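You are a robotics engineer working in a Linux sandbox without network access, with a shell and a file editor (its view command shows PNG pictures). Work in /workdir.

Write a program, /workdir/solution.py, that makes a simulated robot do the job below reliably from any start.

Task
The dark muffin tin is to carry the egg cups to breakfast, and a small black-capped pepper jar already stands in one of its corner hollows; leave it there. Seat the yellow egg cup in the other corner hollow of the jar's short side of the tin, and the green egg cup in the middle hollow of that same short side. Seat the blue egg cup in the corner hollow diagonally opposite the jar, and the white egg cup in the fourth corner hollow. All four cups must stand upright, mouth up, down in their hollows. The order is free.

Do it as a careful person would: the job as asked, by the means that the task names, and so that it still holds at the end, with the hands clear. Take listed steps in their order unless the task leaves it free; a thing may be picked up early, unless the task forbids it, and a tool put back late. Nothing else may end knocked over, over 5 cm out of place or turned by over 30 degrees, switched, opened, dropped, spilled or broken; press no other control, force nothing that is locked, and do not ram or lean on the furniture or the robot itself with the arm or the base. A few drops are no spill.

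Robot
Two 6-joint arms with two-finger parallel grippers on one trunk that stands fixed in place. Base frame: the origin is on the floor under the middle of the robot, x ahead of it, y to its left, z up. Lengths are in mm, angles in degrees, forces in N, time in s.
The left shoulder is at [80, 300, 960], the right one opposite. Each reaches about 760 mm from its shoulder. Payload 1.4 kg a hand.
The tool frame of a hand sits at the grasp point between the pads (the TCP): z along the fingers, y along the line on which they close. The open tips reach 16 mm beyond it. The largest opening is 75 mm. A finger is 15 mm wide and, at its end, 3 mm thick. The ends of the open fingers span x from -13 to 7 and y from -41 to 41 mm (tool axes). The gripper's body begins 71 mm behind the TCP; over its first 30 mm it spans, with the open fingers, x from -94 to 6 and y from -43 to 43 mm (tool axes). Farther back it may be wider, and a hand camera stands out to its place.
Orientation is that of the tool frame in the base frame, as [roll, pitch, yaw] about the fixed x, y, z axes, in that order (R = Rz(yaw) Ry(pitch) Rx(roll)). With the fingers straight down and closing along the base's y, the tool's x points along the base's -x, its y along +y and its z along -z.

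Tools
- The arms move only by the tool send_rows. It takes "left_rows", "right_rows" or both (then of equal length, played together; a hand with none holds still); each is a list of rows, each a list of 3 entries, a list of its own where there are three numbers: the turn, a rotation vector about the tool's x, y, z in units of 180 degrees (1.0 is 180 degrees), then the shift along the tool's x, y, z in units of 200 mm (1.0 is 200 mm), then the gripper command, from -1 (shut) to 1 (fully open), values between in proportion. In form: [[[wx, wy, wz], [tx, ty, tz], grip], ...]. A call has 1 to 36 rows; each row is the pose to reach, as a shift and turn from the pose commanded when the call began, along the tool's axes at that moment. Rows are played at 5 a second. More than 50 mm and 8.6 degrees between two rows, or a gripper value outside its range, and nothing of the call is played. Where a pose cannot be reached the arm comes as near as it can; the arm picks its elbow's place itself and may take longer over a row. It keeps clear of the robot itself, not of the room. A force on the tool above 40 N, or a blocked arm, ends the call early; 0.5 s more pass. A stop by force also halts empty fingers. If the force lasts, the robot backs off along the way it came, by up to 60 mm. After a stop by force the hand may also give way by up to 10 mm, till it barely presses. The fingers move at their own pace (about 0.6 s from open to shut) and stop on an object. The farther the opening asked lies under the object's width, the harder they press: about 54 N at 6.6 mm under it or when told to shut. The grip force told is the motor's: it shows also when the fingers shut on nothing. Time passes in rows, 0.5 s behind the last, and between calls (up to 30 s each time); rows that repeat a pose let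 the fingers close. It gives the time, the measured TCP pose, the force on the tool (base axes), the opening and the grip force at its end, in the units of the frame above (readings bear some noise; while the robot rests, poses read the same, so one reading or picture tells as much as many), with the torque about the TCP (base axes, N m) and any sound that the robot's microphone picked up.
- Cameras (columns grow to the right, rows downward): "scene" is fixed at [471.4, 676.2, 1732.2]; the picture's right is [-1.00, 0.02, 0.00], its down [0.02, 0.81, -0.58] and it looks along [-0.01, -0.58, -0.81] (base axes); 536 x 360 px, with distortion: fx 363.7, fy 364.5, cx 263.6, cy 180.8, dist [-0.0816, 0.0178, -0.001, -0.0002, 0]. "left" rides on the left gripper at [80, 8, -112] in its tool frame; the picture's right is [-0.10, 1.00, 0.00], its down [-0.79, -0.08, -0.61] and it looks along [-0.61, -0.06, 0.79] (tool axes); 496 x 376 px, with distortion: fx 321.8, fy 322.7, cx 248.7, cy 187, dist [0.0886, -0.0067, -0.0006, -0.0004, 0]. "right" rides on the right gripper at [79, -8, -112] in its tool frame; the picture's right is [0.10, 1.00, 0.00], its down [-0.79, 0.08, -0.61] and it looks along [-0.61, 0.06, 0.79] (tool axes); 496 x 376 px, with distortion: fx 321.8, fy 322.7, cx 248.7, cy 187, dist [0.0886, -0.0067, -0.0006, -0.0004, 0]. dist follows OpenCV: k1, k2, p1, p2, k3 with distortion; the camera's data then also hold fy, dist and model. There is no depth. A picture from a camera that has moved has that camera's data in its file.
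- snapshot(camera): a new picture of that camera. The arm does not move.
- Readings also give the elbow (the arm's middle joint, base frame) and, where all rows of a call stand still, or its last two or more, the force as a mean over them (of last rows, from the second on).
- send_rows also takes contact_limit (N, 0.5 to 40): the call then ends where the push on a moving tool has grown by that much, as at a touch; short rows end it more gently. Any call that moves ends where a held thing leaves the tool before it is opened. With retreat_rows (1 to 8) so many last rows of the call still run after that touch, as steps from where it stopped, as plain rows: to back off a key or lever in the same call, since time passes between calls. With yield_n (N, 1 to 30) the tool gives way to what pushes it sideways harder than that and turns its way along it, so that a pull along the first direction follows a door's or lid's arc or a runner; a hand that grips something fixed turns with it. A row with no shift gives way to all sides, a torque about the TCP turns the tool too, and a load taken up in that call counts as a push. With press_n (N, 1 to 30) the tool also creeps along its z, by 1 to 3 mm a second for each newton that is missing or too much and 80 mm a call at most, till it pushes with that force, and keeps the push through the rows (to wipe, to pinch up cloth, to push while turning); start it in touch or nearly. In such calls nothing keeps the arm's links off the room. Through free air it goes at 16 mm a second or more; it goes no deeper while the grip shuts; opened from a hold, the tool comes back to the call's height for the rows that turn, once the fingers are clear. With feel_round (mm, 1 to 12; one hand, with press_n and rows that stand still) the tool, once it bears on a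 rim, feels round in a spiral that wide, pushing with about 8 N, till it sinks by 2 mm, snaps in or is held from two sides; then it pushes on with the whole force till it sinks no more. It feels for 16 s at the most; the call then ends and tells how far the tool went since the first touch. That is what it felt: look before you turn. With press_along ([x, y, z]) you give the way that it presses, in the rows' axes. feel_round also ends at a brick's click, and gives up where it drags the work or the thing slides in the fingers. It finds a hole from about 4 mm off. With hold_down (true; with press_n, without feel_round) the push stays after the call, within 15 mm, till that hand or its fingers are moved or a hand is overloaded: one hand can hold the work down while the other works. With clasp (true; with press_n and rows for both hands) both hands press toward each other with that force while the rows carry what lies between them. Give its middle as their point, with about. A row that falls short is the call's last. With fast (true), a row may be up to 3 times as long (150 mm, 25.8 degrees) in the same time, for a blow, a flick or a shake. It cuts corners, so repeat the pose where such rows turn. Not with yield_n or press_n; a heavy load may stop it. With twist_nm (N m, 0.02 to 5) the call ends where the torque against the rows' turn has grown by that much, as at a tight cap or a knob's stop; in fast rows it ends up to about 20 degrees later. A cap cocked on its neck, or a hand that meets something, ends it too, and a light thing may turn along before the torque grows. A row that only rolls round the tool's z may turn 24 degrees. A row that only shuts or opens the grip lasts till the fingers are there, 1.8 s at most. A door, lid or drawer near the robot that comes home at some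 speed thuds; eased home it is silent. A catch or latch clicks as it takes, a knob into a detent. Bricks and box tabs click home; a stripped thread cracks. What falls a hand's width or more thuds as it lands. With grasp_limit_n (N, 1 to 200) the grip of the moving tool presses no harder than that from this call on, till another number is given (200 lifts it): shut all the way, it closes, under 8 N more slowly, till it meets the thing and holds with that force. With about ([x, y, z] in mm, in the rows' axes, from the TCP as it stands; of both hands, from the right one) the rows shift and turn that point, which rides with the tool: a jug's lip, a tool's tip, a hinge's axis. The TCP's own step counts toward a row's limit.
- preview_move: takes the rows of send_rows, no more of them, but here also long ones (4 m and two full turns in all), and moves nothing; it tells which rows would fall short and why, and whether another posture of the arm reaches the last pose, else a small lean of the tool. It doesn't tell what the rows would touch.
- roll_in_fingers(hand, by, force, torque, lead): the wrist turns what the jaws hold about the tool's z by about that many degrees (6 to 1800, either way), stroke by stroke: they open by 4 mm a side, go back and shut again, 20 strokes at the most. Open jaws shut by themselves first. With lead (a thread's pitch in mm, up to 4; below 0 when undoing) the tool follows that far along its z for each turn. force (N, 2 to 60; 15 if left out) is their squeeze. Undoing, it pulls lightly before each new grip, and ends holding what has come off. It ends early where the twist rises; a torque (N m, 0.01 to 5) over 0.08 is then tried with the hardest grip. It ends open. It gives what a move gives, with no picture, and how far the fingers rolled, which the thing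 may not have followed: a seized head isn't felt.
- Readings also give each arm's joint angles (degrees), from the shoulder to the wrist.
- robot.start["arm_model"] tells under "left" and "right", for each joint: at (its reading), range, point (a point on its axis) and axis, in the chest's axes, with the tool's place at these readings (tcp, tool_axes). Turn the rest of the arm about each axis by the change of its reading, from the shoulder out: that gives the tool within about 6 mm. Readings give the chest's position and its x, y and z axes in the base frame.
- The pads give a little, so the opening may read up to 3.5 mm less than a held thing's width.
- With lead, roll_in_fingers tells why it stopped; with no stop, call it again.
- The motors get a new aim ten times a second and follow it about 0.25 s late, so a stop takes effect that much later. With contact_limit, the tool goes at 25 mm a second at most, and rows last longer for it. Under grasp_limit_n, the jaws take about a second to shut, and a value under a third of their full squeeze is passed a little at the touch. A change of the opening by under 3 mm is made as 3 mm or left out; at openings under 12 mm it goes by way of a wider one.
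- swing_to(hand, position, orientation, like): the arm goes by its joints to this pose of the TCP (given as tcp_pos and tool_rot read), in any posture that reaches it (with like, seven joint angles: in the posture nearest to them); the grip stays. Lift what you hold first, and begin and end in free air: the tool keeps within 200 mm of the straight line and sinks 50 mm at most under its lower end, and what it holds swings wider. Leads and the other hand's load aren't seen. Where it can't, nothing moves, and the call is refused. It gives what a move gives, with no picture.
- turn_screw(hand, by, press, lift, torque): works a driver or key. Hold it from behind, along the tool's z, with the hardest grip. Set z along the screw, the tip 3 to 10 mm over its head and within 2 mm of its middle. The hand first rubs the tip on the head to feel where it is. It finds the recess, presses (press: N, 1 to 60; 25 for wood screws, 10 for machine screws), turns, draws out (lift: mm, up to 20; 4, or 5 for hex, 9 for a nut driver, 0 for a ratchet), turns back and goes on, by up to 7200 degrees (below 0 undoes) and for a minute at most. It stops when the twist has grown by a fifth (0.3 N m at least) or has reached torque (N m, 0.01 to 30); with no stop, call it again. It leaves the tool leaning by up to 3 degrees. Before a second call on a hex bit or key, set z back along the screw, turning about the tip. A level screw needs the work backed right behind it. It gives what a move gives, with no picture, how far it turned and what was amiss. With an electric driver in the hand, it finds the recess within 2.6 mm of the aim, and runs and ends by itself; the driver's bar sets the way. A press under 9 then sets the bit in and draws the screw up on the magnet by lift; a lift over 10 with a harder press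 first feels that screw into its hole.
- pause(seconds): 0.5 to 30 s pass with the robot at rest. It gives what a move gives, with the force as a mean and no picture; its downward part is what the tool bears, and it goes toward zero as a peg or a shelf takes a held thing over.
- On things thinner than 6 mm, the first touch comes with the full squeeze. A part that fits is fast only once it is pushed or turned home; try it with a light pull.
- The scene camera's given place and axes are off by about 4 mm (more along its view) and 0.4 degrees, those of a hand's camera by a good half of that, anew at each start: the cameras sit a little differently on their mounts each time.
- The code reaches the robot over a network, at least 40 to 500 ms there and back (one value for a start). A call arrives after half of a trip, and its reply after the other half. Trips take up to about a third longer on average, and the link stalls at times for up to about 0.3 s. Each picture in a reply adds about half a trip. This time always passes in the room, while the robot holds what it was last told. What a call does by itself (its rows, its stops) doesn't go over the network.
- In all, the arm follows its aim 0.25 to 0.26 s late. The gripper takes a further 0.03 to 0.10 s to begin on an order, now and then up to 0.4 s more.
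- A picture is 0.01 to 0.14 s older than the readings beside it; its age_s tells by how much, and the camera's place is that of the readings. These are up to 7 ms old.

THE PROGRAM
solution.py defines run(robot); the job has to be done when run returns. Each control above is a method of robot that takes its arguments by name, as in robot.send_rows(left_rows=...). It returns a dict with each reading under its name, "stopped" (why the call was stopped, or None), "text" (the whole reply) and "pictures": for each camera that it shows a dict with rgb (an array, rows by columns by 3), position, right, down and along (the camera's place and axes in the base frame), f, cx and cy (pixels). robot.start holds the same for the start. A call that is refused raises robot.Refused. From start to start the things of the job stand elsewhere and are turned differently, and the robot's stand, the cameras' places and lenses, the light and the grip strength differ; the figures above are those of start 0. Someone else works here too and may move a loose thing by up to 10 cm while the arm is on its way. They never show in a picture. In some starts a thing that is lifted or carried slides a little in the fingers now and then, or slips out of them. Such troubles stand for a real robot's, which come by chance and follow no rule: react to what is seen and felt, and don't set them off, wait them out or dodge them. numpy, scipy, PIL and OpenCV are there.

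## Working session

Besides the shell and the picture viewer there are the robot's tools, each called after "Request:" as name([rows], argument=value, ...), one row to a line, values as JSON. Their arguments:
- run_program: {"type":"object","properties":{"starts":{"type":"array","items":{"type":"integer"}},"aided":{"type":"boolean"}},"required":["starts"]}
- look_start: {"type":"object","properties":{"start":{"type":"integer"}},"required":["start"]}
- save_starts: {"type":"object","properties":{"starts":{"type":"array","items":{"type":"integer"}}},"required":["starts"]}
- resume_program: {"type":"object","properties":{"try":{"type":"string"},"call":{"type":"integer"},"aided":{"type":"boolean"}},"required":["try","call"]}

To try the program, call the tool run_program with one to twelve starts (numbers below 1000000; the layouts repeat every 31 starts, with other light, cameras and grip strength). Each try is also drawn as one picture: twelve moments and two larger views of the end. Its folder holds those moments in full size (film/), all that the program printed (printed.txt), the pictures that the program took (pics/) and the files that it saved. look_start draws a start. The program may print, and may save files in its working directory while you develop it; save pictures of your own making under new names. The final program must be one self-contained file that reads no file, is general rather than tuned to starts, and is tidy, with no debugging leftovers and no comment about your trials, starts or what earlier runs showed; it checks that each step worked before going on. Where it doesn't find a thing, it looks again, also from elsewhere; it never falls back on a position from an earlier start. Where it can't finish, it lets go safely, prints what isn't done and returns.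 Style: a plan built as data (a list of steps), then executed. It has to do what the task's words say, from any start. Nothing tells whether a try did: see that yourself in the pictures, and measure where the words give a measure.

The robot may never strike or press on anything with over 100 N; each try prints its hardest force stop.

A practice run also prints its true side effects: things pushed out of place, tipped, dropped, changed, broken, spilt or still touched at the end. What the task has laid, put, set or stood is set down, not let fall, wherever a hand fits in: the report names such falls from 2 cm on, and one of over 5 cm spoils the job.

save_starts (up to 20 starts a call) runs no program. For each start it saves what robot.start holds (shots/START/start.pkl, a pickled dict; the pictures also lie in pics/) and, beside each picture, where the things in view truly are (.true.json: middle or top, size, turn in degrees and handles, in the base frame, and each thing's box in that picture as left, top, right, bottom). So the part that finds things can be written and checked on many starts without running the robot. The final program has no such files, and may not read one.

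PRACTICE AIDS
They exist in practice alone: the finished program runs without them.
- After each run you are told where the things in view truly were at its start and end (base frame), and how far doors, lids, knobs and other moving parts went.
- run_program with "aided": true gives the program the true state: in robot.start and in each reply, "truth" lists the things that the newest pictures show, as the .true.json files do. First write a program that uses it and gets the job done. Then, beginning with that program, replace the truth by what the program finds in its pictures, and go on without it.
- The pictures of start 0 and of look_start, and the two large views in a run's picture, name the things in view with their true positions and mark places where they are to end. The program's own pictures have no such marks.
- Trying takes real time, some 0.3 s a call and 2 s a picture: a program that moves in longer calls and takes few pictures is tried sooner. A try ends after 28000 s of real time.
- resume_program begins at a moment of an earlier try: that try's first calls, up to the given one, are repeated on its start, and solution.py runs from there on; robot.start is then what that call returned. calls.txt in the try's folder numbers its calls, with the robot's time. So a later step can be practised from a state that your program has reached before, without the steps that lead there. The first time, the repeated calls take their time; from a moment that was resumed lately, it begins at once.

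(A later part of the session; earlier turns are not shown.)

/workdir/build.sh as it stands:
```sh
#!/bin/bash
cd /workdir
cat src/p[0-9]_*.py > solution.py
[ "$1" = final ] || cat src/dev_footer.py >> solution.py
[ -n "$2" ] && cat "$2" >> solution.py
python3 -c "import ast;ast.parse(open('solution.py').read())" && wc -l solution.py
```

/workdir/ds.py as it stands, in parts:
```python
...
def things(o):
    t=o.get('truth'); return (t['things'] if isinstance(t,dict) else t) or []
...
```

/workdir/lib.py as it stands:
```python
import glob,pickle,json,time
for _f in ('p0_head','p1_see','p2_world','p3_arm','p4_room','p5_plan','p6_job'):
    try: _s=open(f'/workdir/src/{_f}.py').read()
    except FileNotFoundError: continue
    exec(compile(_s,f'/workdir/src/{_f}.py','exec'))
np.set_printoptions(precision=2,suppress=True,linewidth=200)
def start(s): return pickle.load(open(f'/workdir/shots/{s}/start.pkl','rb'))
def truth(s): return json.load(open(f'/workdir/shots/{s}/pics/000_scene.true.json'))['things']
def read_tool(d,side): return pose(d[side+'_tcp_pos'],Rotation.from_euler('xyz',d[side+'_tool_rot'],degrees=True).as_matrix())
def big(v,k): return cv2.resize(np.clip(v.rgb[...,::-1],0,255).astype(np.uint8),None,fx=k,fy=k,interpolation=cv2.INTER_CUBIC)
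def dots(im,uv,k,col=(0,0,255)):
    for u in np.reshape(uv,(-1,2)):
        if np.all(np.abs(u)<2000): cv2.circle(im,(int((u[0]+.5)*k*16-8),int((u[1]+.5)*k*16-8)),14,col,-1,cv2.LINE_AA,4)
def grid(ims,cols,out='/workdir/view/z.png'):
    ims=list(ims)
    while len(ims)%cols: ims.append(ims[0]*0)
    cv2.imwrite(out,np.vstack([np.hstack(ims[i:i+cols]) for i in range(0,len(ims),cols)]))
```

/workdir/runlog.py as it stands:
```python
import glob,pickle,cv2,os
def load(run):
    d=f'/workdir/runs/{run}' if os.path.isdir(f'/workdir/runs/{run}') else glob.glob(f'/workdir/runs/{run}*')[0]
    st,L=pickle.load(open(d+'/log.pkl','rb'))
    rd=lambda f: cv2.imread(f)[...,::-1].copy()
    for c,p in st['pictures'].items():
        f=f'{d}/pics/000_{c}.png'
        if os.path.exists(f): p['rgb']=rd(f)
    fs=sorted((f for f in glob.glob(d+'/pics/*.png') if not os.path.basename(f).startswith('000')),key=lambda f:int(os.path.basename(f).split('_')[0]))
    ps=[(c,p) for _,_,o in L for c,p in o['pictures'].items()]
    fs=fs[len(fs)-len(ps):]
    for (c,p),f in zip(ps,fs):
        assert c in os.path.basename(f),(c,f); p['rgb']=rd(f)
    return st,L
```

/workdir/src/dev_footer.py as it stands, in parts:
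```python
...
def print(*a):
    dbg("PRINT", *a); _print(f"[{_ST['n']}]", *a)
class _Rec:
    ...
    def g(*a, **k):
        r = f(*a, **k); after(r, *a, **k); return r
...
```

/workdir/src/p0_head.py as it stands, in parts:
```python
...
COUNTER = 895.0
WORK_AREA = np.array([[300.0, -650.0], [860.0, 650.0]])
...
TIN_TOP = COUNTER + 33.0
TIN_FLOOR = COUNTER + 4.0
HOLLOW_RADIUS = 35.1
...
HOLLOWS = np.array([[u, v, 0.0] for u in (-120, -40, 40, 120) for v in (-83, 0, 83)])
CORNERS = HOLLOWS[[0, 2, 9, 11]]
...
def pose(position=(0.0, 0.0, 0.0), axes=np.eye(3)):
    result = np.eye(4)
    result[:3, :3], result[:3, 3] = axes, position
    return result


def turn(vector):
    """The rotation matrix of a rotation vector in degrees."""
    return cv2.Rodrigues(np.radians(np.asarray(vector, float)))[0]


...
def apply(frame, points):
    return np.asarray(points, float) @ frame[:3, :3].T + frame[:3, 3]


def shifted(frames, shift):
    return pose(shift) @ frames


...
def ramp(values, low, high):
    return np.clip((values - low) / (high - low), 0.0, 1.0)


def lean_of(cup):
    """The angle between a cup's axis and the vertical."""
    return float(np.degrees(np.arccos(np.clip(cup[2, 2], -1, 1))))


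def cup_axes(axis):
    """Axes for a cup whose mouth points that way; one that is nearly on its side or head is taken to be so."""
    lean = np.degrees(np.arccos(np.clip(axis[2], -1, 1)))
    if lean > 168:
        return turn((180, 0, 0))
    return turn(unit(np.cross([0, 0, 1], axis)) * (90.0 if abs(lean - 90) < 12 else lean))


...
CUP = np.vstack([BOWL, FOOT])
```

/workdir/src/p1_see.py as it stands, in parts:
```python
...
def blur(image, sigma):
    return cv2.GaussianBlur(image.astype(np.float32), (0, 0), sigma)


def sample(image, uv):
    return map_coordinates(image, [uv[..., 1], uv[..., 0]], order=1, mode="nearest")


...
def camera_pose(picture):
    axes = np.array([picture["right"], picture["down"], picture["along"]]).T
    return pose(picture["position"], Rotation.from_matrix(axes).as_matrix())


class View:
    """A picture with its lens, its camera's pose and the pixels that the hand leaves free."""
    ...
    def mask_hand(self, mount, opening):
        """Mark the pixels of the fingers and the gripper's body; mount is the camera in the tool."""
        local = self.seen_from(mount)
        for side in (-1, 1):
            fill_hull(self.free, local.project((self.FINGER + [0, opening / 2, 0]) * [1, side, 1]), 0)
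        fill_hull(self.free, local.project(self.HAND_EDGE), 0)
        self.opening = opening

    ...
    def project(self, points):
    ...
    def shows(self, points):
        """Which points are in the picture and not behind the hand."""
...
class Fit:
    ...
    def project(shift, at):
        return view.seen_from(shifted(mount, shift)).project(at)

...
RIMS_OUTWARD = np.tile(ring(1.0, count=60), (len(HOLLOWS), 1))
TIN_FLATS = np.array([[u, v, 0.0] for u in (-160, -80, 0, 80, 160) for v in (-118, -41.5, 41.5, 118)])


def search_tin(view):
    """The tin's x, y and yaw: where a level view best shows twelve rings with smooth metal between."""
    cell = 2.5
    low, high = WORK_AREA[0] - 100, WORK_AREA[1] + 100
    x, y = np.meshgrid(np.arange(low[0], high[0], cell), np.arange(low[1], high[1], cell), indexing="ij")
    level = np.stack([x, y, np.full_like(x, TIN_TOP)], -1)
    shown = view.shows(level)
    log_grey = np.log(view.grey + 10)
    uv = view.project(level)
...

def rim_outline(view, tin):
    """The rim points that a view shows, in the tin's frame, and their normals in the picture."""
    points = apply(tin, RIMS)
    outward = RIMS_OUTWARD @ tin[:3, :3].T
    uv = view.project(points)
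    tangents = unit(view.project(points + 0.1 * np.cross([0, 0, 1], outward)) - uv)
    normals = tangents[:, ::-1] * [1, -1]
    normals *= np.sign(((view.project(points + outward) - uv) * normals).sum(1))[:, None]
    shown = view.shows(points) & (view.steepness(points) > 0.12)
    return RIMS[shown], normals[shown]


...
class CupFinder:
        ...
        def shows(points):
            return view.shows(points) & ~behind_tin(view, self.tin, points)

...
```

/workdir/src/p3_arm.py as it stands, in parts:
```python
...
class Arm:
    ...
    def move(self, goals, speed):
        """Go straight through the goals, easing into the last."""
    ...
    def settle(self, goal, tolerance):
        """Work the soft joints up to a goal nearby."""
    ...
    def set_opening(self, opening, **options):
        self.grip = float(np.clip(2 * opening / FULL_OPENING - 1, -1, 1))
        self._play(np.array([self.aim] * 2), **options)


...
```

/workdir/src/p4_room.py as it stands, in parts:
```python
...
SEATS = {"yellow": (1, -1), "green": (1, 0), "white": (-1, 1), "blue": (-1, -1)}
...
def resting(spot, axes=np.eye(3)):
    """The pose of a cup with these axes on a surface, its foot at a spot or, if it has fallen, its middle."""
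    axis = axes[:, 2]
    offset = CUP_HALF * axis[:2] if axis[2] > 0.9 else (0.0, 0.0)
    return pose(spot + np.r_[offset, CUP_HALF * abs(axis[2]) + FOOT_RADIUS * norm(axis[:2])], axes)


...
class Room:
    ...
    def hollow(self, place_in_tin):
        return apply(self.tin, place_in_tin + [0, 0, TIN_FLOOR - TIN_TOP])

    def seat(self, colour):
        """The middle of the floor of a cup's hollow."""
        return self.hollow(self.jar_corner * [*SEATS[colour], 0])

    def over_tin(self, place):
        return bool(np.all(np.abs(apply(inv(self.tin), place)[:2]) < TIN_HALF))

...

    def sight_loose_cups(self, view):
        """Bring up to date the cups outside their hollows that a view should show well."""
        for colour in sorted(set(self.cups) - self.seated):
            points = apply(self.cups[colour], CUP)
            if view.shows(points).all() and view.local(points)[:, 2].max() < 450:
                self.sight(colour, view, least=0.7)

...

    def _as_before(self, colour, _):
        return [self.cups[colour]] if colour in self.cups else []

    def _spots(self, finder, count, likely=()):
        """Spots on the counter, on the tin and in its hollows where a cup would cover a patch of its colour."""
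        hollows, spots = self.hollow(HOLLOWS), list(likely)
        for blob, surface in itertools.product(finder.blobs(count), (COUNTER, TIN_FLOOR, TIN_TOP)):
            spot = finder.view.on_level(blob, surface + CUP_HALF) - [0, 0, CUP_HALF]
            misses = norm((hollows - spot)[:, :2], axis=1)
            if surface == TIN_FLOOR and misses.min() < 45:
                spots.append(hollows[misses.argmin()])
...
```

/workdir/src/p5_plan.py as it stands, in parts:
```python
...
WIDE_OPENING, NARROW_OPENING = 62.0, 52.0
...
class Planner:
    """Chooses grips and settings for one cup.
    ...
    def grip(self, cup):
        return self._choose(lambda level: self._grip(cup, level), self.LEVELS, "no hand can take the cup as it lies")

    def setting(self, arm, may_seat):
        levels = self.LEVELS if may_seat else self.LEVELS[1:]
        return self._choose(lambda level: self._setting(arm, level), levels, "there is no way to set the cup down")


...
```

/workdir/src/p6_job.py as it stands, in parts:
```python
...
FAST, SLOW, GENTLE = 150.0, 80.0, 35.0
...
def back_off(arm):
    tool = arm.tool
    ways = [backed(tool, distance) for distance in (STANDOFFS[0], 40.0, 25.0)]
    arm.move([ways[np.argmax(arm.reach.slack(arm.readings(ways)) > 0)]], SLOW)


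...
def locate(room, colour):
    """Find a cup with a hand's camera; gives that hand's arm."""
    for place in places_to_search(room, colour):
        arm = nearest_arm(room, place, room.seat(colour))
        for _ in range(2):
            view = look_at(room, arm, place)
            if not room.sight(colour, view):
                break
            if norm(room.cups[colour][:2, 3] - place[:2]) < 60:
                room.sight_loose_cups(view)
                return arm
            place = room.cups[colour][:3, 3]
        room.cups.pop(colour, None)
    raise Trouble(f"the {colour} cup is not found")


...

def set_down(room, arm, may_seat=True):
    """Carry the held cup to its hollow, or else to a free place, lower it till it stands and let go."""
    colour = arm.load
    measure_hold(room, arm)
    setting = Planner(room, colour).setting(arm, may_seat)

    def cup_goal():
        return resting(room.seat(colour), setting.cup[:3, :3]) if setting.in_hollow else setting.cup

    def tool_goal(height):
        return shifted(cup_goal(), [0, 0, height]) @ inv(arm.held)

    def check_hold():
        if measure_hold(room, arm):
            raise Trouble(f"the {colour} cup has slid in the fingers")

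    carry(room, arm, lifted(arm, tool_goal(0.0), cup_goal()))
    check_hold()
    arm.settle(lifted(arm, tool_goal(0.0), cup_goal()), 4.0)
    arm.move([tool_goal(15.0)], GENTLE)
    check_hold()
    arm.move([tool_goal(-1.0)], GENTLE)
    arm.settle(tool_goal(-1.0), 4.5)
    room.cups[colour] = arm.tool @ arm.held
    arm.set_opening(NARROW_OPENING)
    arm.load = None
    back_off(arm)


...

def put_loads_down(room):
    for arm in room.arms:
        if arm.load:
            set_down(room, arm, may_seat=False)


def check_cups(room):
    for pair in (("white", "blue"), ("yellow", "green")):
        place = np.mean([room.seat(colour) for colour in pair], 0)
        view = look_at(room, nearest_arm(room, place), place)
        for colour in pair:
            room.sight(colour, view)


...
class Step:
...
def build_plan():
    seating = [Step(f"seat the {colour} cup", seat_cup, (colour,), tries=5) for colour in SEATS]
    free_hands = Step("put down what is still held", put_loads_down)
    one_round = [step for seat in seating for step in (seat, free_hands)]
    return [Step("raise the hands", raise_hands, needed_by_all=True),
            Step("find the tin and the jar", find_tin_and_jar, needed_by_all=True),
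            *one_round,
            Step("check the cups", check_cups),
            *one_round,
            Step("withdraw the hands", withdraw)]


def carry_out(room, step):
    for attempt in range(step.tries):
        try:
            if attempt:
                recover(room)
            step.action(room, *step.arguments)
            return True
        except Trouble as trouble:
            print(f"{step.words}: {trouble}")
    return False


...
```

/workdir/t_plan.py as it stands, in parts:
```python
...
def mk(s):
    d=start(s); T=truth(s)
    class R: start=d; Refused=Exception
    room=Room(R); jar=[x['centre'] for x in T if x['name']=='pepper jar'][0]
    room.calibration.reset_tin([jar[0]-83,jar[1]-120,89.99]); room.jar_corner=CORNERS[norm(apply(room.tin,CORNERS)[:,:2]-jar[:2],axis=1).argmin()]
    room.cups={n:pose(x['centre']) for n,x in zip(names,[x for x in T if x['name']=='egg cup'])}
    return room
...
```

```bash
cd /workdir && cat > sub.py <<'E'
def sub(f,a,b):
    f='/workdir/src/'+f; s=open(f).read(); assert s.count(a)==1,(f,a,s.count(a)); open(f,'w').write(s.replace(a,b))
E
python3 - <<'E'
from sub import sub
sub('p4_room.py','''    def _as_before(self, colour, _):
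        return [self.cups[colour]] if colour in self.cups else []
''','''    def _as_before(self, colour, _):
        """The cup's last pose, brought onto the surface that it seemed to rest on."""
        if colour not in self.cups:
            return []
        cup = self.cups[colour]
        bottom = cup[2, 3] - resting(np.zeros(3), cup[:3, :3])[2, 3]
        surfaces = np.array([TIN_FLOOR, TIN_TOP] if self.over_tin(cup[:3, 3]) else [COUNTER])
        rise = min(surfaces - bottom, key=abs)
        return [shifted(cup, [0, 0, rise if abs(rise) < 8 else 0.0])]
''')
sub('p4_room.py','''    def sight_loose_cups(self, view):
        """Bring up to date the cups outside their hollows that a view should show well."""
        for colour in sorted(set(self.cups) - self.seated):
''','''    def sight_neighbours(self, of, view):
        """Bring up to date the other cups outside their hollows that a view should show well."""
        for colour in sorted(set(self.cups) - self.seated - {of}):
''')
sub('p6_job.py','room.sight_loose_cups(view)','room.sight_neighbours(colour, view)')
sub('p6_job.py','''    arm.settle(tool_goal(-1.0), 4.5)
    room.cups[colour] = arm.tool @ arm.held
    arm.set_opening(NARROW_OPENING)
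    arm.load = None
    back_off(arm)
''','''    arm.settle(tool_goal(-1.0), 4.5)
    release(room, arm)
''')
sub('p6_job.py','''def set_down(room, arm, may_seat=True):
''','''def release(room, arm):
    room.cups[arm.load], arm.load = arm.tool @ arm.held, None
    arm.set_opening(NARROW_OPENING)
    back_off(arm)


def set_down(room, arm, may_seat=True):
''')
sub('p6_job.py','''def check_cups(room):
''','''def let_go(room):
    """Lower a cup that could be put nowhere else onto what lies under it."""
    for arm in room.arms:
        if arm.load:
            cup = arm.tool @ arm.held
            surface = TIN_TOP if room.over_tin(cup[:3, 3]) else COUNTER
            arm.move([shifted(arm.tool, [0, 0, min(surface - apply(cup, CUP)[:, 2].min(), 0.0)])], GENTLE)
            release(room, arm)


def check_cups(room):
''')
sub('p6_job.py','''    free_hands = Step("put down what is still held", put_loads_down)
    one_round = [step for seat in seating for step in (seat, free_hands)]
''','''    free_hands = [Step("put aside what is still held", put_aside), Step("let go", let_go)]
    one_round = [step for seat in seating for step in (seat, *free_hands)]
''')
sub('p6_job.py','def put_loads_down(room):','def put_aside(room):')
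sub('p6_job.py','except Trouble as trouble:\n            print(f"{step','except (Trouble, np.linalg.LinAlgError) as trouble:\n            print(f"{step')
E
cat > t_corner.py <<'E'
from t_plan import mk
from lib import *
import sys, multiprocessing as mp
def trial(a):
    s,k=a; room=mk(s); room.jar_corner=CORNERS[k]; out=f's{s} jar {room.hollow(room.jar_corner)[:2].round()}'; allok=True
    for c in SEATS:
        cup=room.cups[c]; ok=False; out+=f' | {c[0]}'
        try:
            for n in range(4):
                room.cups[c]=cup; P=Planner(room,c); g=P.grip(cup); a=g.arm; a.held=inv(g.tool); S=P.setting(a,True)
                out+=f' {a.side[0]}{g.cost:.0f}'
                if S.in_hollow: ok=True; break
                cup=pose(S.cup[:3,3],np.eye(3) if lean_of(S.cup)<30 else cup_axes(S.cup[:3,2]))
                if lean_of(S.cup)<30: cup[2,3]=917
        except Trouble as e: out+=' FAIL'
        if ok: room.cups[c]=resting(room.seat(c))
        allok&=ok
    return allok,out
if __name__=='__main__':
    with mp.Pool(2) as P: R=P.map(trial,[(s,k) for s in (0,3,14,18,20,25) for k in range(4)])
    for ok,o in R: print(o)
    print(sum(r[0] for r in R),'of',len(R))
E
python3 t_corner.py
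```

```text
s0 jar [643.  60.] | y l1 | g l4 | w l3 | b l5
s0 jar [477.  60.] | y l3 | g l6 | w l2 | b l10
s0 jar [643. 300.] | y l1 | g l4 | w l3 | b r3
s0 jar [477. 300.] | y l3 | g l5 | w r2 | b r4
s3 jar [ 643. -190.] | y r3 | g l13 r3 | w r11 | b r3
s3 jar [ 477. -190.] | y r3 | g l14 r4 | w r2 | b r11
s3 jar [643.  50.] | y l1 | g l3 | w r3 | b r3
s3 jar [477.  50.] | y l3 | g l3 | w r1 | b r3
s14 jar [643. -90.] | y l3 | g l4 | w l3 | b r3
s14 jar [477. -90.] | y r4 | g l11 | w l3 | b r14 l4
s14 jar [643. 150.] | y l1 | g l3 | w r3 | b r2
s14 jar [477. 150.] | y l3 | g l3 | w r1 | b r3
s18 jar [593. -90.] | y l2 | g l3 | w l3 | b r3
s18 jar [427. -90.] | y r4 | g l4 | w r3 | b r12 l3
s18 jar [593. 150.] | y l1 | g l2 | w r2 | b r2
s18 jar [427. 150.] | y l2 | g l2 | w r1 | b r2
s20 jar [643. -90.] | y l2 | g l4 | w l5 | b r3
s20 jar [477. -90.] | y l17 r8 | g l11 | w r3 | b r13 l4
s20 jar [643. 150.] | y l1 | g l2 | w r3 | b r2
s20 jar [477. 150.] | y l3 | g l2 | w r1 | b r3
s25 jar [643. -90.] | y l2 | g l3 | w l5 | b r3
s25 jar [477. -90.] | y l18 r10 | g l10 | w r3 | b r14 l4
s25 jar [643. 150.] | y l1 | g l2 | w r3 | b r3
s25 jar [477. 150.] | y l3 | g l2 | w r1 | b r3
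24 of 24
```

```bash
cd /workdir && cat > src/x_tin.py <<'E'

# ---- practice test: the believed tin is shifted, as if the true one had been moved
_pick = pick_up; _done = []
def pick_up(room, colour, grip):
    if colour in ("green", "blue") and colour not in _done:
        _done.append(colour); before = room.tin
        room.calibration.state[:3] += [45, -50, 9] if colour == "green" else [-30, 70, -12]
        for c in room.seated: room.cups[c] = room.tin @ inv(before) @ room.cups[c]
        print("TEST tin shifted")
    _pick(room, colour, grip)
E
./build.sh dev src/x_tin.py
```

```text
1639 solution.py
```

Request:
run_program(starts=[21,22,23], aided=true)

```text
start 21: the program ran to its end; ended at 201 s after 143 calls; force stops 0; side effects: none; picture: runs/013_start21/film.png
truly, at the start (base frame, mm): egg cup middle [413.0, -316.0, 917.0], turned -34.0 degrees; muffin tin top [593.0, -190.0, 899.0], turned -90.0 degrees; egg cup middle [622.0, 162.0, 917.0], turned 56.0 degrees; muffin tin top [510.0, 50.0, 899.0], turned -90.0 degrees; egg cup middle [459.0, 157.0, 917.0], turned -137.0 degrees; muffin tin top [427.0, 50.0, 899.0], turned -90.0 degrees; egg cup middle [572.0, -303.0, 917.0], turned -56.0 degrees; muffin tin top [427.0, -190.0, 899.0], turned -90.0 degrees; probe thermometer middle [452.0, -631.0, 904.0], turned -160.0 degrees; top utensil drawer middle [545.0, -455.0, 796.0], slid to 0.0 (shut 0.0, open 410.0); top cutlery drawer middle [545.0, 125.0, 796.0], slid to 0.0 (shut 0.0, open 410.0); kettle switch middle [653.0, -388.0, 933.0], turned to 0.0 degrees (shut 0.0, open 14.0); pepper jar middle [593.0, 50.0, 941.0], turned -90.0 degrees; muffin tin middle [510.0, -70.0, 911.0], turned -90.0 degrees; middle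 utensil drawer middle [520.0, -455.0, 588.0], slid to 0.0 (shut 0.0, open 410.0); middle cutlery drawer middle [520.0, 125.0, 588.0], slid to 0.0 (shut 0.0, open 410.0)
truly, at the end (base frame, mm): egg cup middle [595.0, -190.0, 921.0], turned -19.0 degrees; muffin tin top [593.0, -190.0, 899.0], turned -90.0 degrees; egg cup middle [510.0, 49.0, 921.0], turned 37.0 degrees; muffin tin top [510.0, 50.0, 899.0], turned -90.0 degrees; egg cup middle [426.0, 49.0, 921.0], turned -155.0 degrees; muffin tin top [427.0, 50.0, 899.0], turned -90.0 degrees; egg cup middle [425.0, -189.0, 921.0], turned -30.0 degrees; muffin tin top [426.0, -190.0, 899.0], turned -90.0 degrees; probe thermometer middle [452.0, -631.0, 904.0], turned -160.0 degrees; top utensil drawer middle [545.0, -455.0, 796.0], slid to 0.0 (shut 0.0, open 410.0); kettle switch middle [653.0, -388.0, 933.0], turned to 0.0 degrees (shut 0.0, open 14.0); muffin tin middle [510.0, -70.0, 911.0], turned -90.0 degrees; sink plug middle [500.0, 550.0, 713.0], turned -90.0 degrees
truly, parts that move: top utensil drawer slides from 0 (shut) to 410 (open) mm: 0 at the start, 0 to 0 on the way, 0 at the end; top cutlery drawer slides from 0 (shut) to 410 (open) mm: 0 at the start, 0 to 0 on the way, 0 at the end; kettle switch turns from 0 (shut) to 14 (open) degrees: 0 at the start, 0 to 0 on the way, 0 at the end; middle utensil drawer slides from 0 (shut) to 410 (open) mm: 0 at the start, 0 to 0 on the way, 0 at the end; middle cutlery drawer slides from 0 (shut) to 410 (open) mm: 0 at the start, 0 to 0 on the way, 0 at the end; kettle lid turns from 0 (shut) to 82 (open) degrees: -0 at the start, -0 to -0 on the way, -0 at the end; thermometer button slides from 0 (shut) to 5 (open) mm: -0 at the start, -0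 to -0 on the way, -0 at the end
[29] TEST tin shifted
[43] seat the green cup: the tin is not where it was
[46] seat the green cup: the tin is not where it was
[89] TEST tin shifted
[143] All four cups are seated.

start 22: the program ran to its end; ended at 192 s after 105 calls; force stops 0; side effects: none; picture: runs/013_start22/film.png
truly, at the start (base frame, mm): egg cup middle [502.0, -262.0, 917.0], turned -24.0 degrees; muffin tin top [643.0, -140.0, 899.0], turned -90.0 degrees; egg cup middle [621.0, 210.0, 917.0], turned 54.0 degrees; muffin tin top [560.0, 100.0, 899.0], turned -90.0 degrees; egg cup middle [436.0, 203.0, 917.0], turned -162.0 degrees; muffin tin top [477.0, 100.0, 899.0], turned -90.0 degrees; egg cup middle [602.0, -243.0, 917.0], turned -151.0 degrees; muffin tin top [477.0, -140.0, 899.0], turned -90.0 degrees; probe thermometer middle [502.0, -581.0, 904.0], turned -160.0 degrees; top utensil drawer middle [595.0, -405.0, 796.0], slid to 0.0 (shut 0.0, open 410.0); top cutlery drawer middle [595.0, 175.0, 796.0], slid to 0.0 (shut 0.0, open 410.0); muffin tin middle [560.0, -20.0, 911.0], turned -90.0 degrees; pepper jar middle [643.0, 100.0, 941.0], turned -90.0 degrees; kettle switch middle [703.0, -338.0, 933.0], turned to 0.0 degrees (shut 0.0, open 14.0); middle utensil drawer middle [570.0, -405.0, 588.0], slid to 0.0 (shut 0.0, open 410.0); middle cutlery drawer middle [570.0, 175.0, 588.0], slid to 0.0 (shut 0.0, open 410.0)
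truly, at the end (base frame, mm): egg cup middle [646.0, -140.0, 921.0], turned -14.0 degrees; muffin tin top [643.0, -140.0, 899.0], turned -90.0 degrees; egg cup middle [559.0, 101.0, 921.0], turned 44.0 degrees; muffin tin top [560.0, 100.0, 899.0], turned -90.0 degrees; egg cup middle [477.0, 100.0, 921.0], turned -172.0 degrees; muffin tin top [477.0, 100.0, 899.0], turned -90.0 degrees; egg cup middle [478.0, -140.0, 921.0], turned -121.0 degrees; muffin tin top [477.0, -140.0, 899.0], turned -90.0 degrees; thermometer button middle [466.0, -482.0, 917.0], slid to -0.0 (shut 0.0, open 5.0); probe thermometer middle [502.0, -581.0, 904.0], turned -160.0 degrees; top utensil drawer middle [595.0, -405.0, 796.0], slid to 0.0 (shut 0.0, open 410.0); cooker front left knob middle [380.0, -770.0, 857.0], turned to 180.0 degrees (shut 180.0, open 0.0)
truly, parts that move: top utensil drawer slides from 0 (shut) to 410 (open) mm: 0 at the start, 0 to 0 on the way, 0 at the end; top cutlery drawer slides from 0 (shut) to 410 (open) mm: 0 at the start, 0 to 0 on the way, 0 at the end; kettle switch turns from 0 (shut) to 14 (open) degrees: 0 at the start, 0 to 0 on the way, 0 at the end; middle utensil drawer slides from 0 (shut) to 410 (open) mm: 0 at the start, 0 to 0 on the way, 0 at the end; middle cutlery drawer slides from 0 (shut) to 410 (open) mm: 0 at the start, 0 to 0 on the way, 0 at the end; cooker front left knob turns from 180 (shut) to 0 (open) degrees: 180 at the start, 180 to 180 on the way, 180 at the end; kettle lid turns from 0 (shut) to 82 (open) degrees: -0 at the start, -0 to -0 on the way, -0 at the end; compost bucket handle turns from 0 (shut) to 170 (open) degrees: -0 at the start, -0 to -0 on the way, -0 at the end
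[28] TEST tin shifted
[42] seat the green cup: the tin is not where it was
[78] TEST tin shifted
[105] All four cups are seated.

start 23: the program ran to its end; ended at 161 s after 106 calls; force stops 0; side effects: none; picture: runs/013_start23/film.png
truly, at the start (base frame, mm): egg cup middle [504.0, -261.0, 917.0], turned -134.0 degrees; muffin tin top [643.0, -140.0, 899.0], turned -90.0 degrees; egg cup middle [637.0, 194.0, 917.0], turned -82.0 degrees; muffin tin top [560.0, 100.0, 899.0], turned -90.0 degrees; egg cup middle [547.0, 215.0, 917.0], turned 49.0 degrees; muffin tin top [477.0, 100.0, 899.0], turned -90.0 degrees; egg cup middle [662.0, -254.0, 917.0], turned 163.0 degrees; muffin tin top [477.0, -140.0, 899.0], turned -90.0 degrees; probe thermometer middle [502.0, -581.0, 904.0], turned -160.0 degrees; top utensil drawer middle [595.0, -405.0, 796.0], slid to 0.0 (shut 0.0, open 410.0); top cutlery drawer middle [595.0, 175.0, 796.0], slid to 0.0 (shut 0.0, open 410.0); muffin tin middle [560.0, -20.0, 911.0], turned -90.0 degrees; pepper jar middle [643.0, 100.0, 941.0], turned -90.0 degrees; kettle switch middle [703.0, -338.0, 933.0], turned to 0.0 degrees (shut 0.0, open 14.0); middle utensil drawer middle [570.0, -405.0, 588.0], slid to 0.0 (shut 0.0, open 410.0); middle cutlery drawer middle [570.0, 175.0, 588.0], slid to 0.0 (shut 0.0, open 410.0)
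truly, at the end (base frame, mm): egg cup middle [645.0, -138.0, 921.0], turned -124.0 degrees; muffin tin top [644.0, -140.0, 899.0], turned -90.0 degrees; egg cup middle [558.0, 100.0, 921.0], turned -97.0 degrees; muffin tin top [560.0, 100.0, 899.0], turned -90.0 degrees; egg cup middle [475.0, 98.0, 921.0], turned 33.0 degrees; muffin tin top [476.0, 100.0, 899.0], turned -90.0 degrees; egg cup middle [475.0, -141.0, 921.0], turned -166.0 degrees; muffin tin top [477.0, -140.0, 899.0], turned -90.0 degrees; thermometer button middle [466.0, -482.0, 917.0], slid to -0.0 (shut 0.0, open 5.0); probe thermometer middle [502.0, -581.0, 904.0], turned -160.0 degrees; top utensil drawer middle [595.0, -405.0, 796.0], slid to 0.0 (shut 0.0, open 410.0); cooker front left knob middle [380.0, -770.0, 857.0], turned to 180.0 degrees (shut 180.0, open 0.0)
truly, parts that move: top utensil drawer slides from 0 (shut) to 410 (open) mm: 0 at the start, 0 to 0 on the way, 0 at the end; top cutlery drawer slides from 0 (shut) to 410 (open) mm: 0 at the start, 0 to 0 on the way, 0 at the end; kettle switch turns from 0 (shut) to 14 (open) degrees: 0 at the start, 0 to 0 on the way, 0 at the end; middle utensil drawer slides from 0 (shut) to 410 (open) mm: 0 at the start, 0 to 0 on the way, 0 at the end; middle cutlery drawer slides from 0 (shut) to 410 (open) mm: 0 at the start, 0 to 0 on the way, 0 at the end; cooker front left knob turns from 180 (shut) to 0 (open) degrees: 180 at the start, 180 to 180 on the way, 180 at the end; compost bucket handle turns from 0 (shut) to 170 (open) degrees: -0 at the start, -0 to -0 on the way, -0 at the end; kettle lid turns from 0 (shut) to 82 (open) degrees: -0 at the start, -0 to -0 on the way, -0 at the end
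[10] seat the yellow cup: the yellow cup is out of sight
[34] TEST tin shifted
[79] TEST tin shifted
[106] All four cups are seated.
```

```bash
cd /workdir && awk '/TEST tin/{p=1} p' runs/013_start21/debug.txt | grep -v " play " | cut -c1-190 | sed -n 1,75p; echo; awk '/TEST tin/{p=1} p' runs/013_start22/debug.txt | grep -v " play " | cut -c1-190 | sed -n 1,32p
```

```text
[29 t42] PRINT TEST tin shifted
[31 t46]   sight green True [614.2 157.8 917.9] lean 0 score 0.94 true [622.0, 162.0, 917.0] tilt 0 err [-7.8 -4.2  0.9] 
[33 t48]   sight green True [614.5 160.3 918.4] lean 0 score 0.93 true [622.0, 162.0, 917.0] tilt 0 err [-7.5 -1.7  1.4] 
[37 t52]   sight green True [614.5 160.8 919.1] lean 0 score 0.92 true [622.0, 162.0, 917.0] tilt 0 err [-7.5 -1.2  2.1] 
[40 t55]   held score 0.97 rim [-3.1 -0.3  3.2] axis 43.6 -0.2 lean 1 foot off seat [ 91.7 163.   33.6] true [622.0, 163.0, 952.0] tilt 1 err [-7.2 -2.1  2.6]
[40 t55] SET True cost 0.8 lean 0 [523.4  -2.1 921. ] joints [-32.6  33.3  64.4  38.7  -1.8  -1.6]
[42 t60] match left sup 0.38 n 284 x2 15 tin [ 538.8 -120.5  -81.6] err [13.5  3.9  2.8 -2.2  4.7  2.2]
[42 t60] match left sup 0.81 n 277 x2 31 tin [ 577.6 -150.7  -90. ] err [18.7  0.8  0.2 -1.3  3.6  2.5]
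[43 t60] match left sup 0.65 n 234 x2 2 tin [537.8 -37.4  -0.3] err [15.5 -0.4  2.  -0.2  3.9  2.5]
[43 t60] PRINT seat the green cup: the tin is not where it was
[45 t62] match left sup 0.35 n 318 x2 1 tin [ 540.6 -120.6  -81.3] err [14.5  0.7  1.7 -0.7  3.3  2.8]
[45 t62] match left sup 0.80 n 304 x2 30 tin [ 577.9 -150.1  -89.9] err [18.5  0.7 -0.  -1.3  3.5  2.5]
[46 t62] match left sup 0.68 n 227 x2 2 tin [539.3 -36.3  -1.6] err [15.  -0.7  1.6 -0.5  3.7  2.7]
[46 t62] PRINT seat the green cup: the tin is not where it was
[48 t64] match left sup 0.38 n 335 x2 6 tin [ 540.7 -119.   -81.4] err [13.8 -1.1  5.2 -1.2  3.7  1.9]
[48 t64] match left sup 0.82 n 332 x2 30 tin [ 578.  -149.1  -89.8] err [18.3  0.6 -0.2 -1.3  3.5  2.4]
[48 t64]   held score 0.94 rim [-3.2 -0.2  3.4] axis 44.1 0.4 lean 1 foot off seat [-59.6  29.9  59.9] true [532.0, 1.0, 982.0] tilt 2 err [-13.5  -0.4  -1.2]
[48 t64] SET True cost 1.5 lean 4 [576.4 -28.3 922.3] joints [-32.1  44.4  48.4  39.2  -1.7  -2.4]
[50 t66] match left sup 0.74 n 345 x2 9 tin [ 580.8 -147.4  -88.7] err [20.4 -0.9 -1.5 -1.9  3.4  1.8]
[50 t66]   held score 0.96 rim [-3.3 -0.5  3.7] axis 43.8 0.0 lean 5 foot off seat [ 1.1 -4.1 43.8] true [590.0, -32.0, 965.0] tilt 3 err [-12.7   1.2  -0.3]
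[55 t72] match left sup 0.74 n 261 x2 4 tin [ 581.2 -147.4  -88.7] err [21.2 -0.3 -0.7 -2.   3.5  1.9]
[55 t72]   held score 0.91 rim [-3.7 -0.7  4.5] axis 43.0 -0.1 lean 5 foot off seat [ 1.6  0.1 14.6] true [591.0, -27.0, 936.0] tilt 2 err [-12.6   0.5  -0.5]
[59 t77] match left sup 0.70 n 391 x2 3 tin [ 580.7 -147.8  -88.9] err [20.  -1.4 -0.6 -1.6  3.4  2. ]
[59 t77] match left sup 0.71 n 391 x2 1 tin [ 581.  -145.8  -88.6] err [20.6 -0.6 -1.  -1.9  3.3  1.8]
[59 t77]   sight green True [578.  -25.9 921. ] lean 0 score 0.95 true [593.0, -30.0, 921.0] tilt 0 err [-15.    4.1   0. ] seated
[62 t84] match right sup 0.54 n 277 x2 6 tin [ 579.1 -145.1  -89. ] err [-0.6 -2.1  5.6 -4.6 -1.6  2.3]
[62 t84] match right sup 0.59 n 154 x2 4 tin [ 581.8 -154.9  -88.5] err [ 0.5  1.3  0.9  2.5  3.  -3.8]
[63 t84] match right sup 0.99 n 87 x2 5 tin [505.5 -72.  -89. ] err [ 2.9 -1.   2.3  0.5  4.  -1.7]
[63 t84]   sight white True [ 413.1 -318.7  919.5] lean 0 score 0.98 true [413.0, -316.0, 917.0] tilt 0 err [ 0.1 -2.7  2.5] 
[63 t84] GRIP right cost 1.9 pitch 30.1 open 62.0 joints [ -2.7   0.  102.3  47.6  -1.2  -2. ]
[66 t88] match right sup 0.93 n 144 x2 9 tin [497.3 -70.  -88.4] err [10.7 -2.2  4.3 -0.   3.9 -2.6]
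[66 t88]   sight white True [ 408.1 -317.4  918.5] lean 0 score 0.95 true [413.0, -316.0, 917.0] tilt 0 err [-4.9 -1.4  1.5] 
[68 t90] match right sup 0.92 n 105 x2 0 tin [497.3 -69.6 -88.3] err [10.4 -2.2  4.2 -0.1  4.  -2.6]
[68 t90]   sight white True [ 407.7 -317.   918.5] lean 1 score 0.97 true [413.0, -316.0, 917.0] tilt 0 err [-5.3 -1.   1.5] 
[70 t92] match right sup 0.91 n 66 x2 0 tin [497.2 -69.5 -88.3] err [10.5 -2.2  4.3 -0.1  4.  -2.6]
[70 t92]   sight white True [ 407.9 -317.3  918.4] lean 1 score 0.92 true [413.0, -316.0, 917.0] tilt 0 err [-5.1 -1.3  1.4] 
[73 t96] match right sup 0.94 n 151 x2 4 tin [497.4 -69.1 -88.4] err [11.6 -2.   4.5 -0.3  4.3 -2.9]
[73 t96]   held score 0.94 rim [-4.8  0.4  1.6] axis 30.2 0.3 lean 1 foot off seat [-178.  -130.7   38.8] true [412.0, -316.0, 959.0] tilt 0 err [-6.1 -1.   0.8]
[73 t96] SET True cost 1.1 lean 0 [ 583.8 -186.7  921. ] joints [12.3 42.  44.7 63.2 -0.9 -2.1]
[75 t101] match right sup 0.95 n 132 x2 3 tin [498.3 -67.2 -88.7] err [14.6 -0.2  3.6 -0.1  4.5 -2.3]
[75 t101]   held score 0.33 rim [-4.   0.2 -0.3] axis 29.5 0.1 lean 1 foot off seat [-4.2 -1.3 42.9] true [590.0, -192.0, 962.0] tilt 0 err [-10.5   5.4   1.9]
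[78 t104] match right sup 0.96 n 116 x2 1 tin [498.4 -67.  -88.7] err [14.8 -0.3  4.2 -0.1  4.7 -2.3]
[78 t104]   held score 0.34 rim [-3.4  0.1 -0.6] axis 30.2 -0.0 lean 1 foot off seat [-1.9 -0.7  9.6] true [594.0, -191.0, 928.0] tilt 1 err [-11.2   5.4   2.6]
[82 t109] match right sup 0.95 n 157 x2 1 tin [498.1 -67.1 -88.7] err [15.8 -0.3  4.6 -0.1  4.8 -2.3]
[82 t109]   sight white True [ 583.9 -185.1  921. ] lean 0 score 0.94 true [595.0, -190.0, 921.0] tilt 0 err [-11.1   4.9   0. ] seated
[85 t114] match right sup 0.83 n 293 x2 7 tin [496.  -67.7 -88.9] err [14.5 -0.5  2.2 -0.3  4.1 -2.3]
[85 t114]   sight blue False
[87 t117] match scene sup 0.80 n 500 x2 1 tin [496.3 -68.7 -89.2] err [ 0.1  1.6 -1.5 -0.2 -0.2 -0.1]
[87 t117]   sight blue True [ 557.2 -303.3  916.8] lean 0 score 0.99 true [572.0, -303.0, 917.0] tilt 0 err [-14.8  -0.3  -0.2] 
[89 t120] match right sup 0.90 n 202 x2 1 tin [496.1 -68.4 -89.2] err [14.5 -0.   1.6 -0.2  4.1 -1.6]
[89 t120]   sight blue True [ 561.9 -299.5  916.9] lean 0 score 0.98 true [572.0, -303.0, 917.0] tilt 0 err [-10.1   3.5  -0.1] 
[89 t120] GRIP right cost 1.4 pitch 24.0 open 62.0 joints [ 0.1 39.5 47.8 68.7 -0.1 -0.1]
[89 t120] PRINT TEST tin shifted
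[91 t123]   sight blue True [ 563.1 -300.8  917.5] lean 0 score 0.99 true [572.0, -303.0, 917.0] tilt 0 err [-8.9  2.2  0.5] 
[93 t125]   sight blue True [ 562.5 -303.5  916.8] lean 0 score 0.99 true [572.0, -303.0, 917.0] tilt 0 err [-9.5 -0.5 -0.2] 
[95 t126]   sight blue True [ 562.5 -303.4  917.8] lean 0 score 0.99 true [572.0, -303.0, 917.0] tilt 0 err [-9.5 -0.4  0.8] 
[98 t131]   held score 0.98 rim [-6.6  0.1 -3.4] axis 21.0 -0.4 lean 2 foot off seat [ 200.6 -203.9   39. ] true [570.0, -303.0, 960.0] tilt 0 err [-9.1 -0.9 -0. ]
[98 t131] SET True cost 2.9 lean 4 [362.5 -99.1 922.3] joints [34.  13.5 84.6 64.9 -1.8 -3.9]
[100 t136] match right sup 0.46 n 253 x2 4 tin [ 464.7    1.5 -101.4] err [16.9 -4.3  1.   0.5  4.7 -1.9]
[100 t136] match right sup 0.48 n 198 x2 12 tin [495.5  -4.9 -99.1] err [16.   1.5 -0.6  0.8  2.5 -2. ]
[101 t136] match right sup 0.85 n 262 x2 2 tin [495.  -64.3 -89.8] err [15.4 -0.9  1.2  0.3  4.6 -1.6]
[101 t136]   held score 0.99 rim [-6.7 -0.  -2.8] axis 20.9 -0.2 lean 5 foot off seat [-53.1  82.3  38. ] true [375.0, -107.0, 960.0] tilt 7 err [-14.2   5.8  -1. ]
[104 t142] match right sup 0.87 n 237 x2 27 tin [496.4 -64.8 -89.8] err [14.2  3.2 -1.4 -0.7  4.8 -1.4]
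[104 t142]   held score 0.99 rim [-6.7  0.4 -3.6] axis 21.5 0.6 lean 5 foot off seat [-4.   3.6 20.3] true [425.0, -183.0, 939.0] tilt 6 err [-13.7   2.6   2.3]
[108 t147] match right sup 0.94 n 310 x2 11 tin [495.7 -65.3 -89.7] err [15.3  4.7  0.1 -0.9  4.9 -1.4]
[108 t147]   sight blue True [ 413.4 -185.7  921. ] lean 0 score 0.91 true [425.0, -189.0, 921.0] tilt 0 err [-11.6   3.3   0. ] seated
[111 t150] match right sup 0.92 n 344 x2 5 tin [497.5 -64.  -89.8] err [13.4  4.6  1.5 -0.3  4.7 -1.6]
[111 t150]   sight white True [ 580.9 -183.8  921. ] lean 0 score 0.97 true [595.0, -190.0, 921.0] tilt 0 err [-14.1   6.2   0. ] seated
[111 t150]   sight blue True [ 414.9 -184.3  921. ] lean 0 score 0.96 true [425.0, -189.0, 921.0] tilt 0 err [-10.1   4.7   0. ] seated
[115 t158] match left sup 0.90 n 330 x2 3 tin [495.2 -63.2 -89.5] err [19.4  2.9 -1.5 -1.6  3.1  1.7]
[115 t158]   sight yellow True [411.2  56.1 921. ] lean 0 score 0.93 true [426.0, 49.0, 921.0] tilt 0 err [-14.8   7.1   0. ] seated
[115 t158]   sight green True [578.1 -22.6 920.8] lean 0 score 0.93 true [593.0, -30.0, 921.0] tilt 0 err [-14.9   7.4  -0.2] 
[118 t167] match right sup 0.88 n 374 x2 6 tin [494.5 -62.6 -89.3] err [16.   2.5  1.4 -0.1  4.8 -1.8]
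[118 t167]   sight green True [576.5 -19.5 920.8] lean 0 score 0.94 true [593.0, -30.0, 921.0] tilt 0 err [-16.5  10.5  -0.2] 
[118 t167] GRIP right cost 6.6 pitch 42.0 open 52.0 joints [28.3 44.  46.2 47.8  1.2  1.3]

[28 t53] PRINT TEST tin shifted
[30 t56] match left sup 0.35 n 72 x2 0 tin [604.5 -74.  -81.2] err [ 0.2 -3.7  0.2 -0.1 -0.3 -1.9]
[30 t56]   sight green True [624.3 207.4 917. ] lean 0 score 0.93 true [621.0, 210.0, 917.0] tilt 0 err [ 3.3 -2.6 -0. ] 
[32 t59]   sight green True [624.2 207.6 917.2] lean 0 score 0.90 true [621.0, 210.0, 917.0] tilt 0 err [ 3.2 -2.4  0.2] 
[34 t62]   sight green True [624.  207.7 917.5] lean 0 score 0.91 true [621.0, 210.0, 917.0] tilt 0 err [ 3.  -2.3  0.5] 
[39 t70]   held score 0.92 rim [-0.3 -0.2  2.2] axis 38.6 -0.0 lean 1 foot off seat [ 37.9 163.5  35.7] true [621.0, 211.0, 957.0] tilt 0 err [ 3.4 -2.8 -0.3]
[39 t70] SET True cost 1.3 lean 4 [585.4  45.3 922.3] joints [-25.9  42.5  48.3  46.6   0.6   0.7]
[41 t75] match left sup 0.41 n 308 x2 8 tin [602.8 -74.9 -81.4] err [ 3.9 -2.6 -0.6 -1.3  0.4 -1.5]
[41 t75] match left sup 0.51 n 293 x2 9 tin [624.6 -90.3 -79.4] err [ 5.  -3.8  0.8 -0.5 -0.2 -1.1]
[42 t75] match left sup 0.60 n 230 x2 1 tin [607.2  11.5  -0.8] err [-1.9 -4.1 -0.3  0.2  0.4 -1.9]
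[42 t75] PRINT seat the green cup: the tin is not where it was
[44 t78] match left sup 0.43 n 297 x2 10 tin [605.1 -72.7 -81. ] err [ 2.3 -8.7  2.9  0.1  0.7 -1.5]
[44 t78] match left sup 0.46 n 327 x2 9 tin [626.7 -94.2 -80.2] err [ 3.8 -3.3 -0.1 -0.3  0.1 -1.4]
[45 t78] match left sup 0.92 n 255 x2 1 tin [560.7 -25.2 -90.4] err [ 0.  -4.1  1.  -0.1 -0.1 -2. ]
[45 t78]   held score 0.94 rim [-0.3 -0.1  2.1] axis 38.5 0.5 lean 3 foot off seat [ 24.6 -51.   47.2] true [583.0, 50.0, 968.0] tilt 2 err [ 2.1 -5.6  0.1]
[45 t78] SET True cost 0.7 lean 0 [561.6  94.8 921. ] joints [-22.7  35.6  58.   47.9   2.    1.8]
[47 t82] match left sup 0.90 n 296 x2 9 tin [557.6 -24.3 -91.2] err [ 1.3 -6.7 -0.1  0.6 -0.1 -1.1]
[47 t82]   held score 0.98 rim [-0.5 -0.2  1.9] axis 39.9 0.1 lean 2 foot off seat [-1.6 -3.6 38.6] true [559.0, 96.0, 959.0] tilt 2 err [ 0.3 -4.3  0.6]
[50 t87] match left sup 0.90 n 262 x2 0 tin [557.5 -24.4 -91.2] err [ 1.1 -7.  -0.   0.6 -0.1 -1.1]
[50 t87]   held score 0.96 rim [-0.7 -0.5  2.7] axis 38.4 -0.2 lean 2 foot off seat [ 2.1 -1.  14.2] true [560.0, 100.0, 935.0] tilt 0 err [ 1.5 -5.3  0.2]
[54 t94] match left sup 0.92 n 345 x2 12 tin [558.1 -23.7 -90.3] err [ 2.  -4.4 -1.  -0.2 -0.2 -2. ]
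[54 t94]   sight green True [558.6  96.3 921. ] lean 0 score 0.96 true [559.0, 101.0, 921.0] tilt 0 err [-0.4 -4.7  0. ] seated
[57 t101] match right sup 0.81 n 213 x2 1 tin [559.3 -22.  -90.2] err [ 1.8 -2.6 -2.2 -0.9 -0.3 -1.1]
[57 t101]   sight white True [ 501.4 -263.7  917.5] lean 0 score 0.96 true [502.0, -262.0, 917.0] tilt 0 err [-0.6 -1.7  0.5] 
[57 t101]   sight blue True [ 605.  -243.9  915.4] lean 0 score 0.99 true [602.0, -243.0, 917.0] tilt 0 err [ 3.  -0.9 -1.6] 
[57 t101] GRIP right cost 2.7 pitch 45.0 open 62.0 joints [ 4.6  9.1 99.9 26.   0.2  0.3]
[60 t107] match right sup 0.97 n 236 x2 0 tin [559.5 -21.7 -90.1] err [ 1.  -2.9 -2.5 -0.8 -0.2 -1.4]
[60 t107]   sight white True [ 501.8 -263.4  917.7] lean 0 score 0.97 true [502.0, -262.0, 917.0] tilt 0 err [-0.2 -1.4  0.7] 
[62 t110] match right sup 0.99 n 153 x2 3 tin [559.8 -21.9 -90.2] err [ 1.5 -2.2 -3.4 -0.9 -0.2 -1.5]
[62 t110]   sight white True [ 501.  -264.6  918.1] lean 0 score 0.92 true [502.0, -262.0, 917.0] tilt 0 err [-1.  -2.6  1.1] 
[64 t112] match right sup 1.00 n 52 x2 0 tin [559.9 -21.9 -90.2] err [ 1.5 -2.3 -3.5 -0.9 -0.2 -1.5]
[64 t112]   sight white True [ 501.1 -264.7  918. ] lean 0 score 0.92 true [502.0, -262.0, 917.0] tilt 0 err [-0.9 -2.7  1. ] 
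```

```bash
cd /workdir && python3 - <<'E'
from sub import sub
s=open('src/p1_see.py').read()
a=s.index('def search_tin(view):'); b=s.index('def rim_outline')
new='''def tin_layers(view, level):
    """For each point of a level grid: how much it looks like a hollow's middle, and like smooth metal."""
    shown, uv = view.shows(level), view.project(level)
    if not shown.any():
        return np.zeros((2, *shown.shape), np.float32)
    log_grey = np.log(view.grey + 10)
    slope_x, slope_y = np.gradient(blur(sample(log_grey, uv), 1.0))
    size = np.hypot(slope_x, slope_y) + 0.02
    ring_x, ring_y = (np.indices((35, 35)) - 17) * CELL
    radius = np.maximum(np.hypot(ring_x, ring_y), 1.0)
    band = np.exp(-0.5 * ((radius - HOLLOW_RADIUS) / CELL) ** 2)
    rings = sum(cv2.filter2D(slope / size * shown, -1, band * part / radius / band.sum())
                for slope, part in ((slope_x, ring_x), (slope_y, ring_y)))
    roughness = sample(np.sqrt(blur((log_grey - blur(log_grey, 1.5)) ** 2, 2.0)), uv)
    smooth = ramp(roughness, 2.5 * np.percentile(roughness[shown], 25) + 1e-6, 0.0)
    return np.array([rings, 0.15 * smooth * shown], np.float32)


def search_tin(views, last=None):
    """The tin's x, y and yaw that best explain the views: anywhere, or near the last ones."""
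    low, high = WORK_AREA[0] - 100, WORK_AREA[1] + 100
    x, y = np.meshgrid(np.arange(low[0], high[0], CELL), np.arange(low[1], high[1], CELL), indexing="ij")
    layers = sum(tin_layers(view, np.stack([x, y, np.full_like(x, TIN_TOP)], -1)) for view in views)
    too_far = np.zeros(x.shape, bool) if last is None else np.hypot(x - last[0], y - last[1]) > 130
    best = (-np.inf, None)
    for yaw in np.arange(0, 180, 2.0) if last is None else last[2] + np.arange(-40, 41, 2.0):
        score = np.where(too_far, -np.inf, 0).astype(np.float32)
        for layer, points in zip(layers, (HOLLOWS, TIN_FLATS)):
            for step in np.round((points @ turn((0, 0, yaw)).T)[:, :2] / CELL).astype(int):
                score += np.roll(layer, -step, (0, 1))
        at = np.unravel_index(score.argmax(), score.shape)
        if score[at] > best[0]:
            best = (score[at], np.array([x[at], y[at], yaw]))
    return best[1]


'''
s=s[:a]+new+s[b:]
s=s.replace('''for v in (-118, -41.5, 41.5, 118)])
''','''for v in (-118, -41.5, 41.5, 118)])
CELL = 2.5
''')
open('src/p1_see.py','w').write(s)
E
cat > t_search.py <<'E'
from ds import *
import sys
rng=np.random.default_rng(0)
for s in range(0,31,3):
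    T=truth(s); jar=[x['centre'] for x in T if x['name']=='pepper jar'][0]
    print(s,search_tin([View(start(s)['pictures']['scene'])])-[jar[0]-83,jar[1]-120,90],end=' ')
print()
for run,pairs in (('013_start21',[(42,43),(45,46),(62,63),(100,101)]),('013_start22',[(41,42),(44,45)]),('013_start23',[])):
    st,L=runlog.load(run); jar=np.array([x for x in things(st) if x['name']=='pepper jar'][0]['centre']); true=np.r_[jar[:2]-[83,120],90]
    sc=[n for n,(name,kw,o) in enumerate(L,1) if name=='snapshot' and kw['camera']=='scene' and L[n-2][0]=='snapshot']
    for n in sc:
        if n<6: continue
        last=[o['view'] for name,kw,o in L[:n-2] if 'view' in o and kw['camera']==L[n-2][1]['camera']][-1]
        cam=L[n-2][1]['camera']; h=View(L[n-2][2]['pictures'][cam]); v=View(L[n-1][2]['pictures']['scene'])
        prev=[o for name,kw,o in L[:n-2] if 'view' in o and kw['camera']==cam][-1]
        h.mask_hand(last['mount'],44); h.pose=h.pose@inv(camera_pose(prev['pictures'][cam]))@last['pose']
        g=true+[45,-50,9]
        print(run,n,'both',search_tin([v,h],g)-true,'scene',search_tin([v],g)-true,'hand',search_tin([h],g)-true)
E
python3 t_search.py
```

```text
0 [  0.  -12.5   0. ] 3 [-2.5 -7.5  0. ] 6 [-2.5  7.5  0. ] 9 [ -2.5 -12.5   0. ] 12 [ 0. 10.  0.] 15 [-12.5   2.5   0. ] 18 [5.  7.5 0. ] 21 [-20.   -7.5   0. ] 24 [ -2.5 -10.    0. ] 27 [-7.5  5.   0. ] 30 [ -7.5 -10.    0. ] 
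013_start21 43 both [-17.5  -7.5   1. ] scene [-17.5  -7.5   1. ] hand [160.  -5.   1.]
013_start21 46 both [60.  -7.5 -1. ] scene [-22.5  -7.5  -1. ] hand [ 77.5 -12.5  -1. ]Traceback (most recent call last):
  File "/workdir/t_search.py", line 13, in <module>
    last=[o['view'] for name,kw,o in L[:n-2] if 'view' in o and kw['camera']==L[n-2][1]['camera']][-1]
         ~~~~~~~~~~~~~~~~~~~~~~~~~~~~~~~~~~~~~~~~~~~~~~~~~~~~~~~~~~~~~~~~~~~~~~~~~~~~~~~~~~~~~~~~~^^^^
IndexError: list index out of range
```

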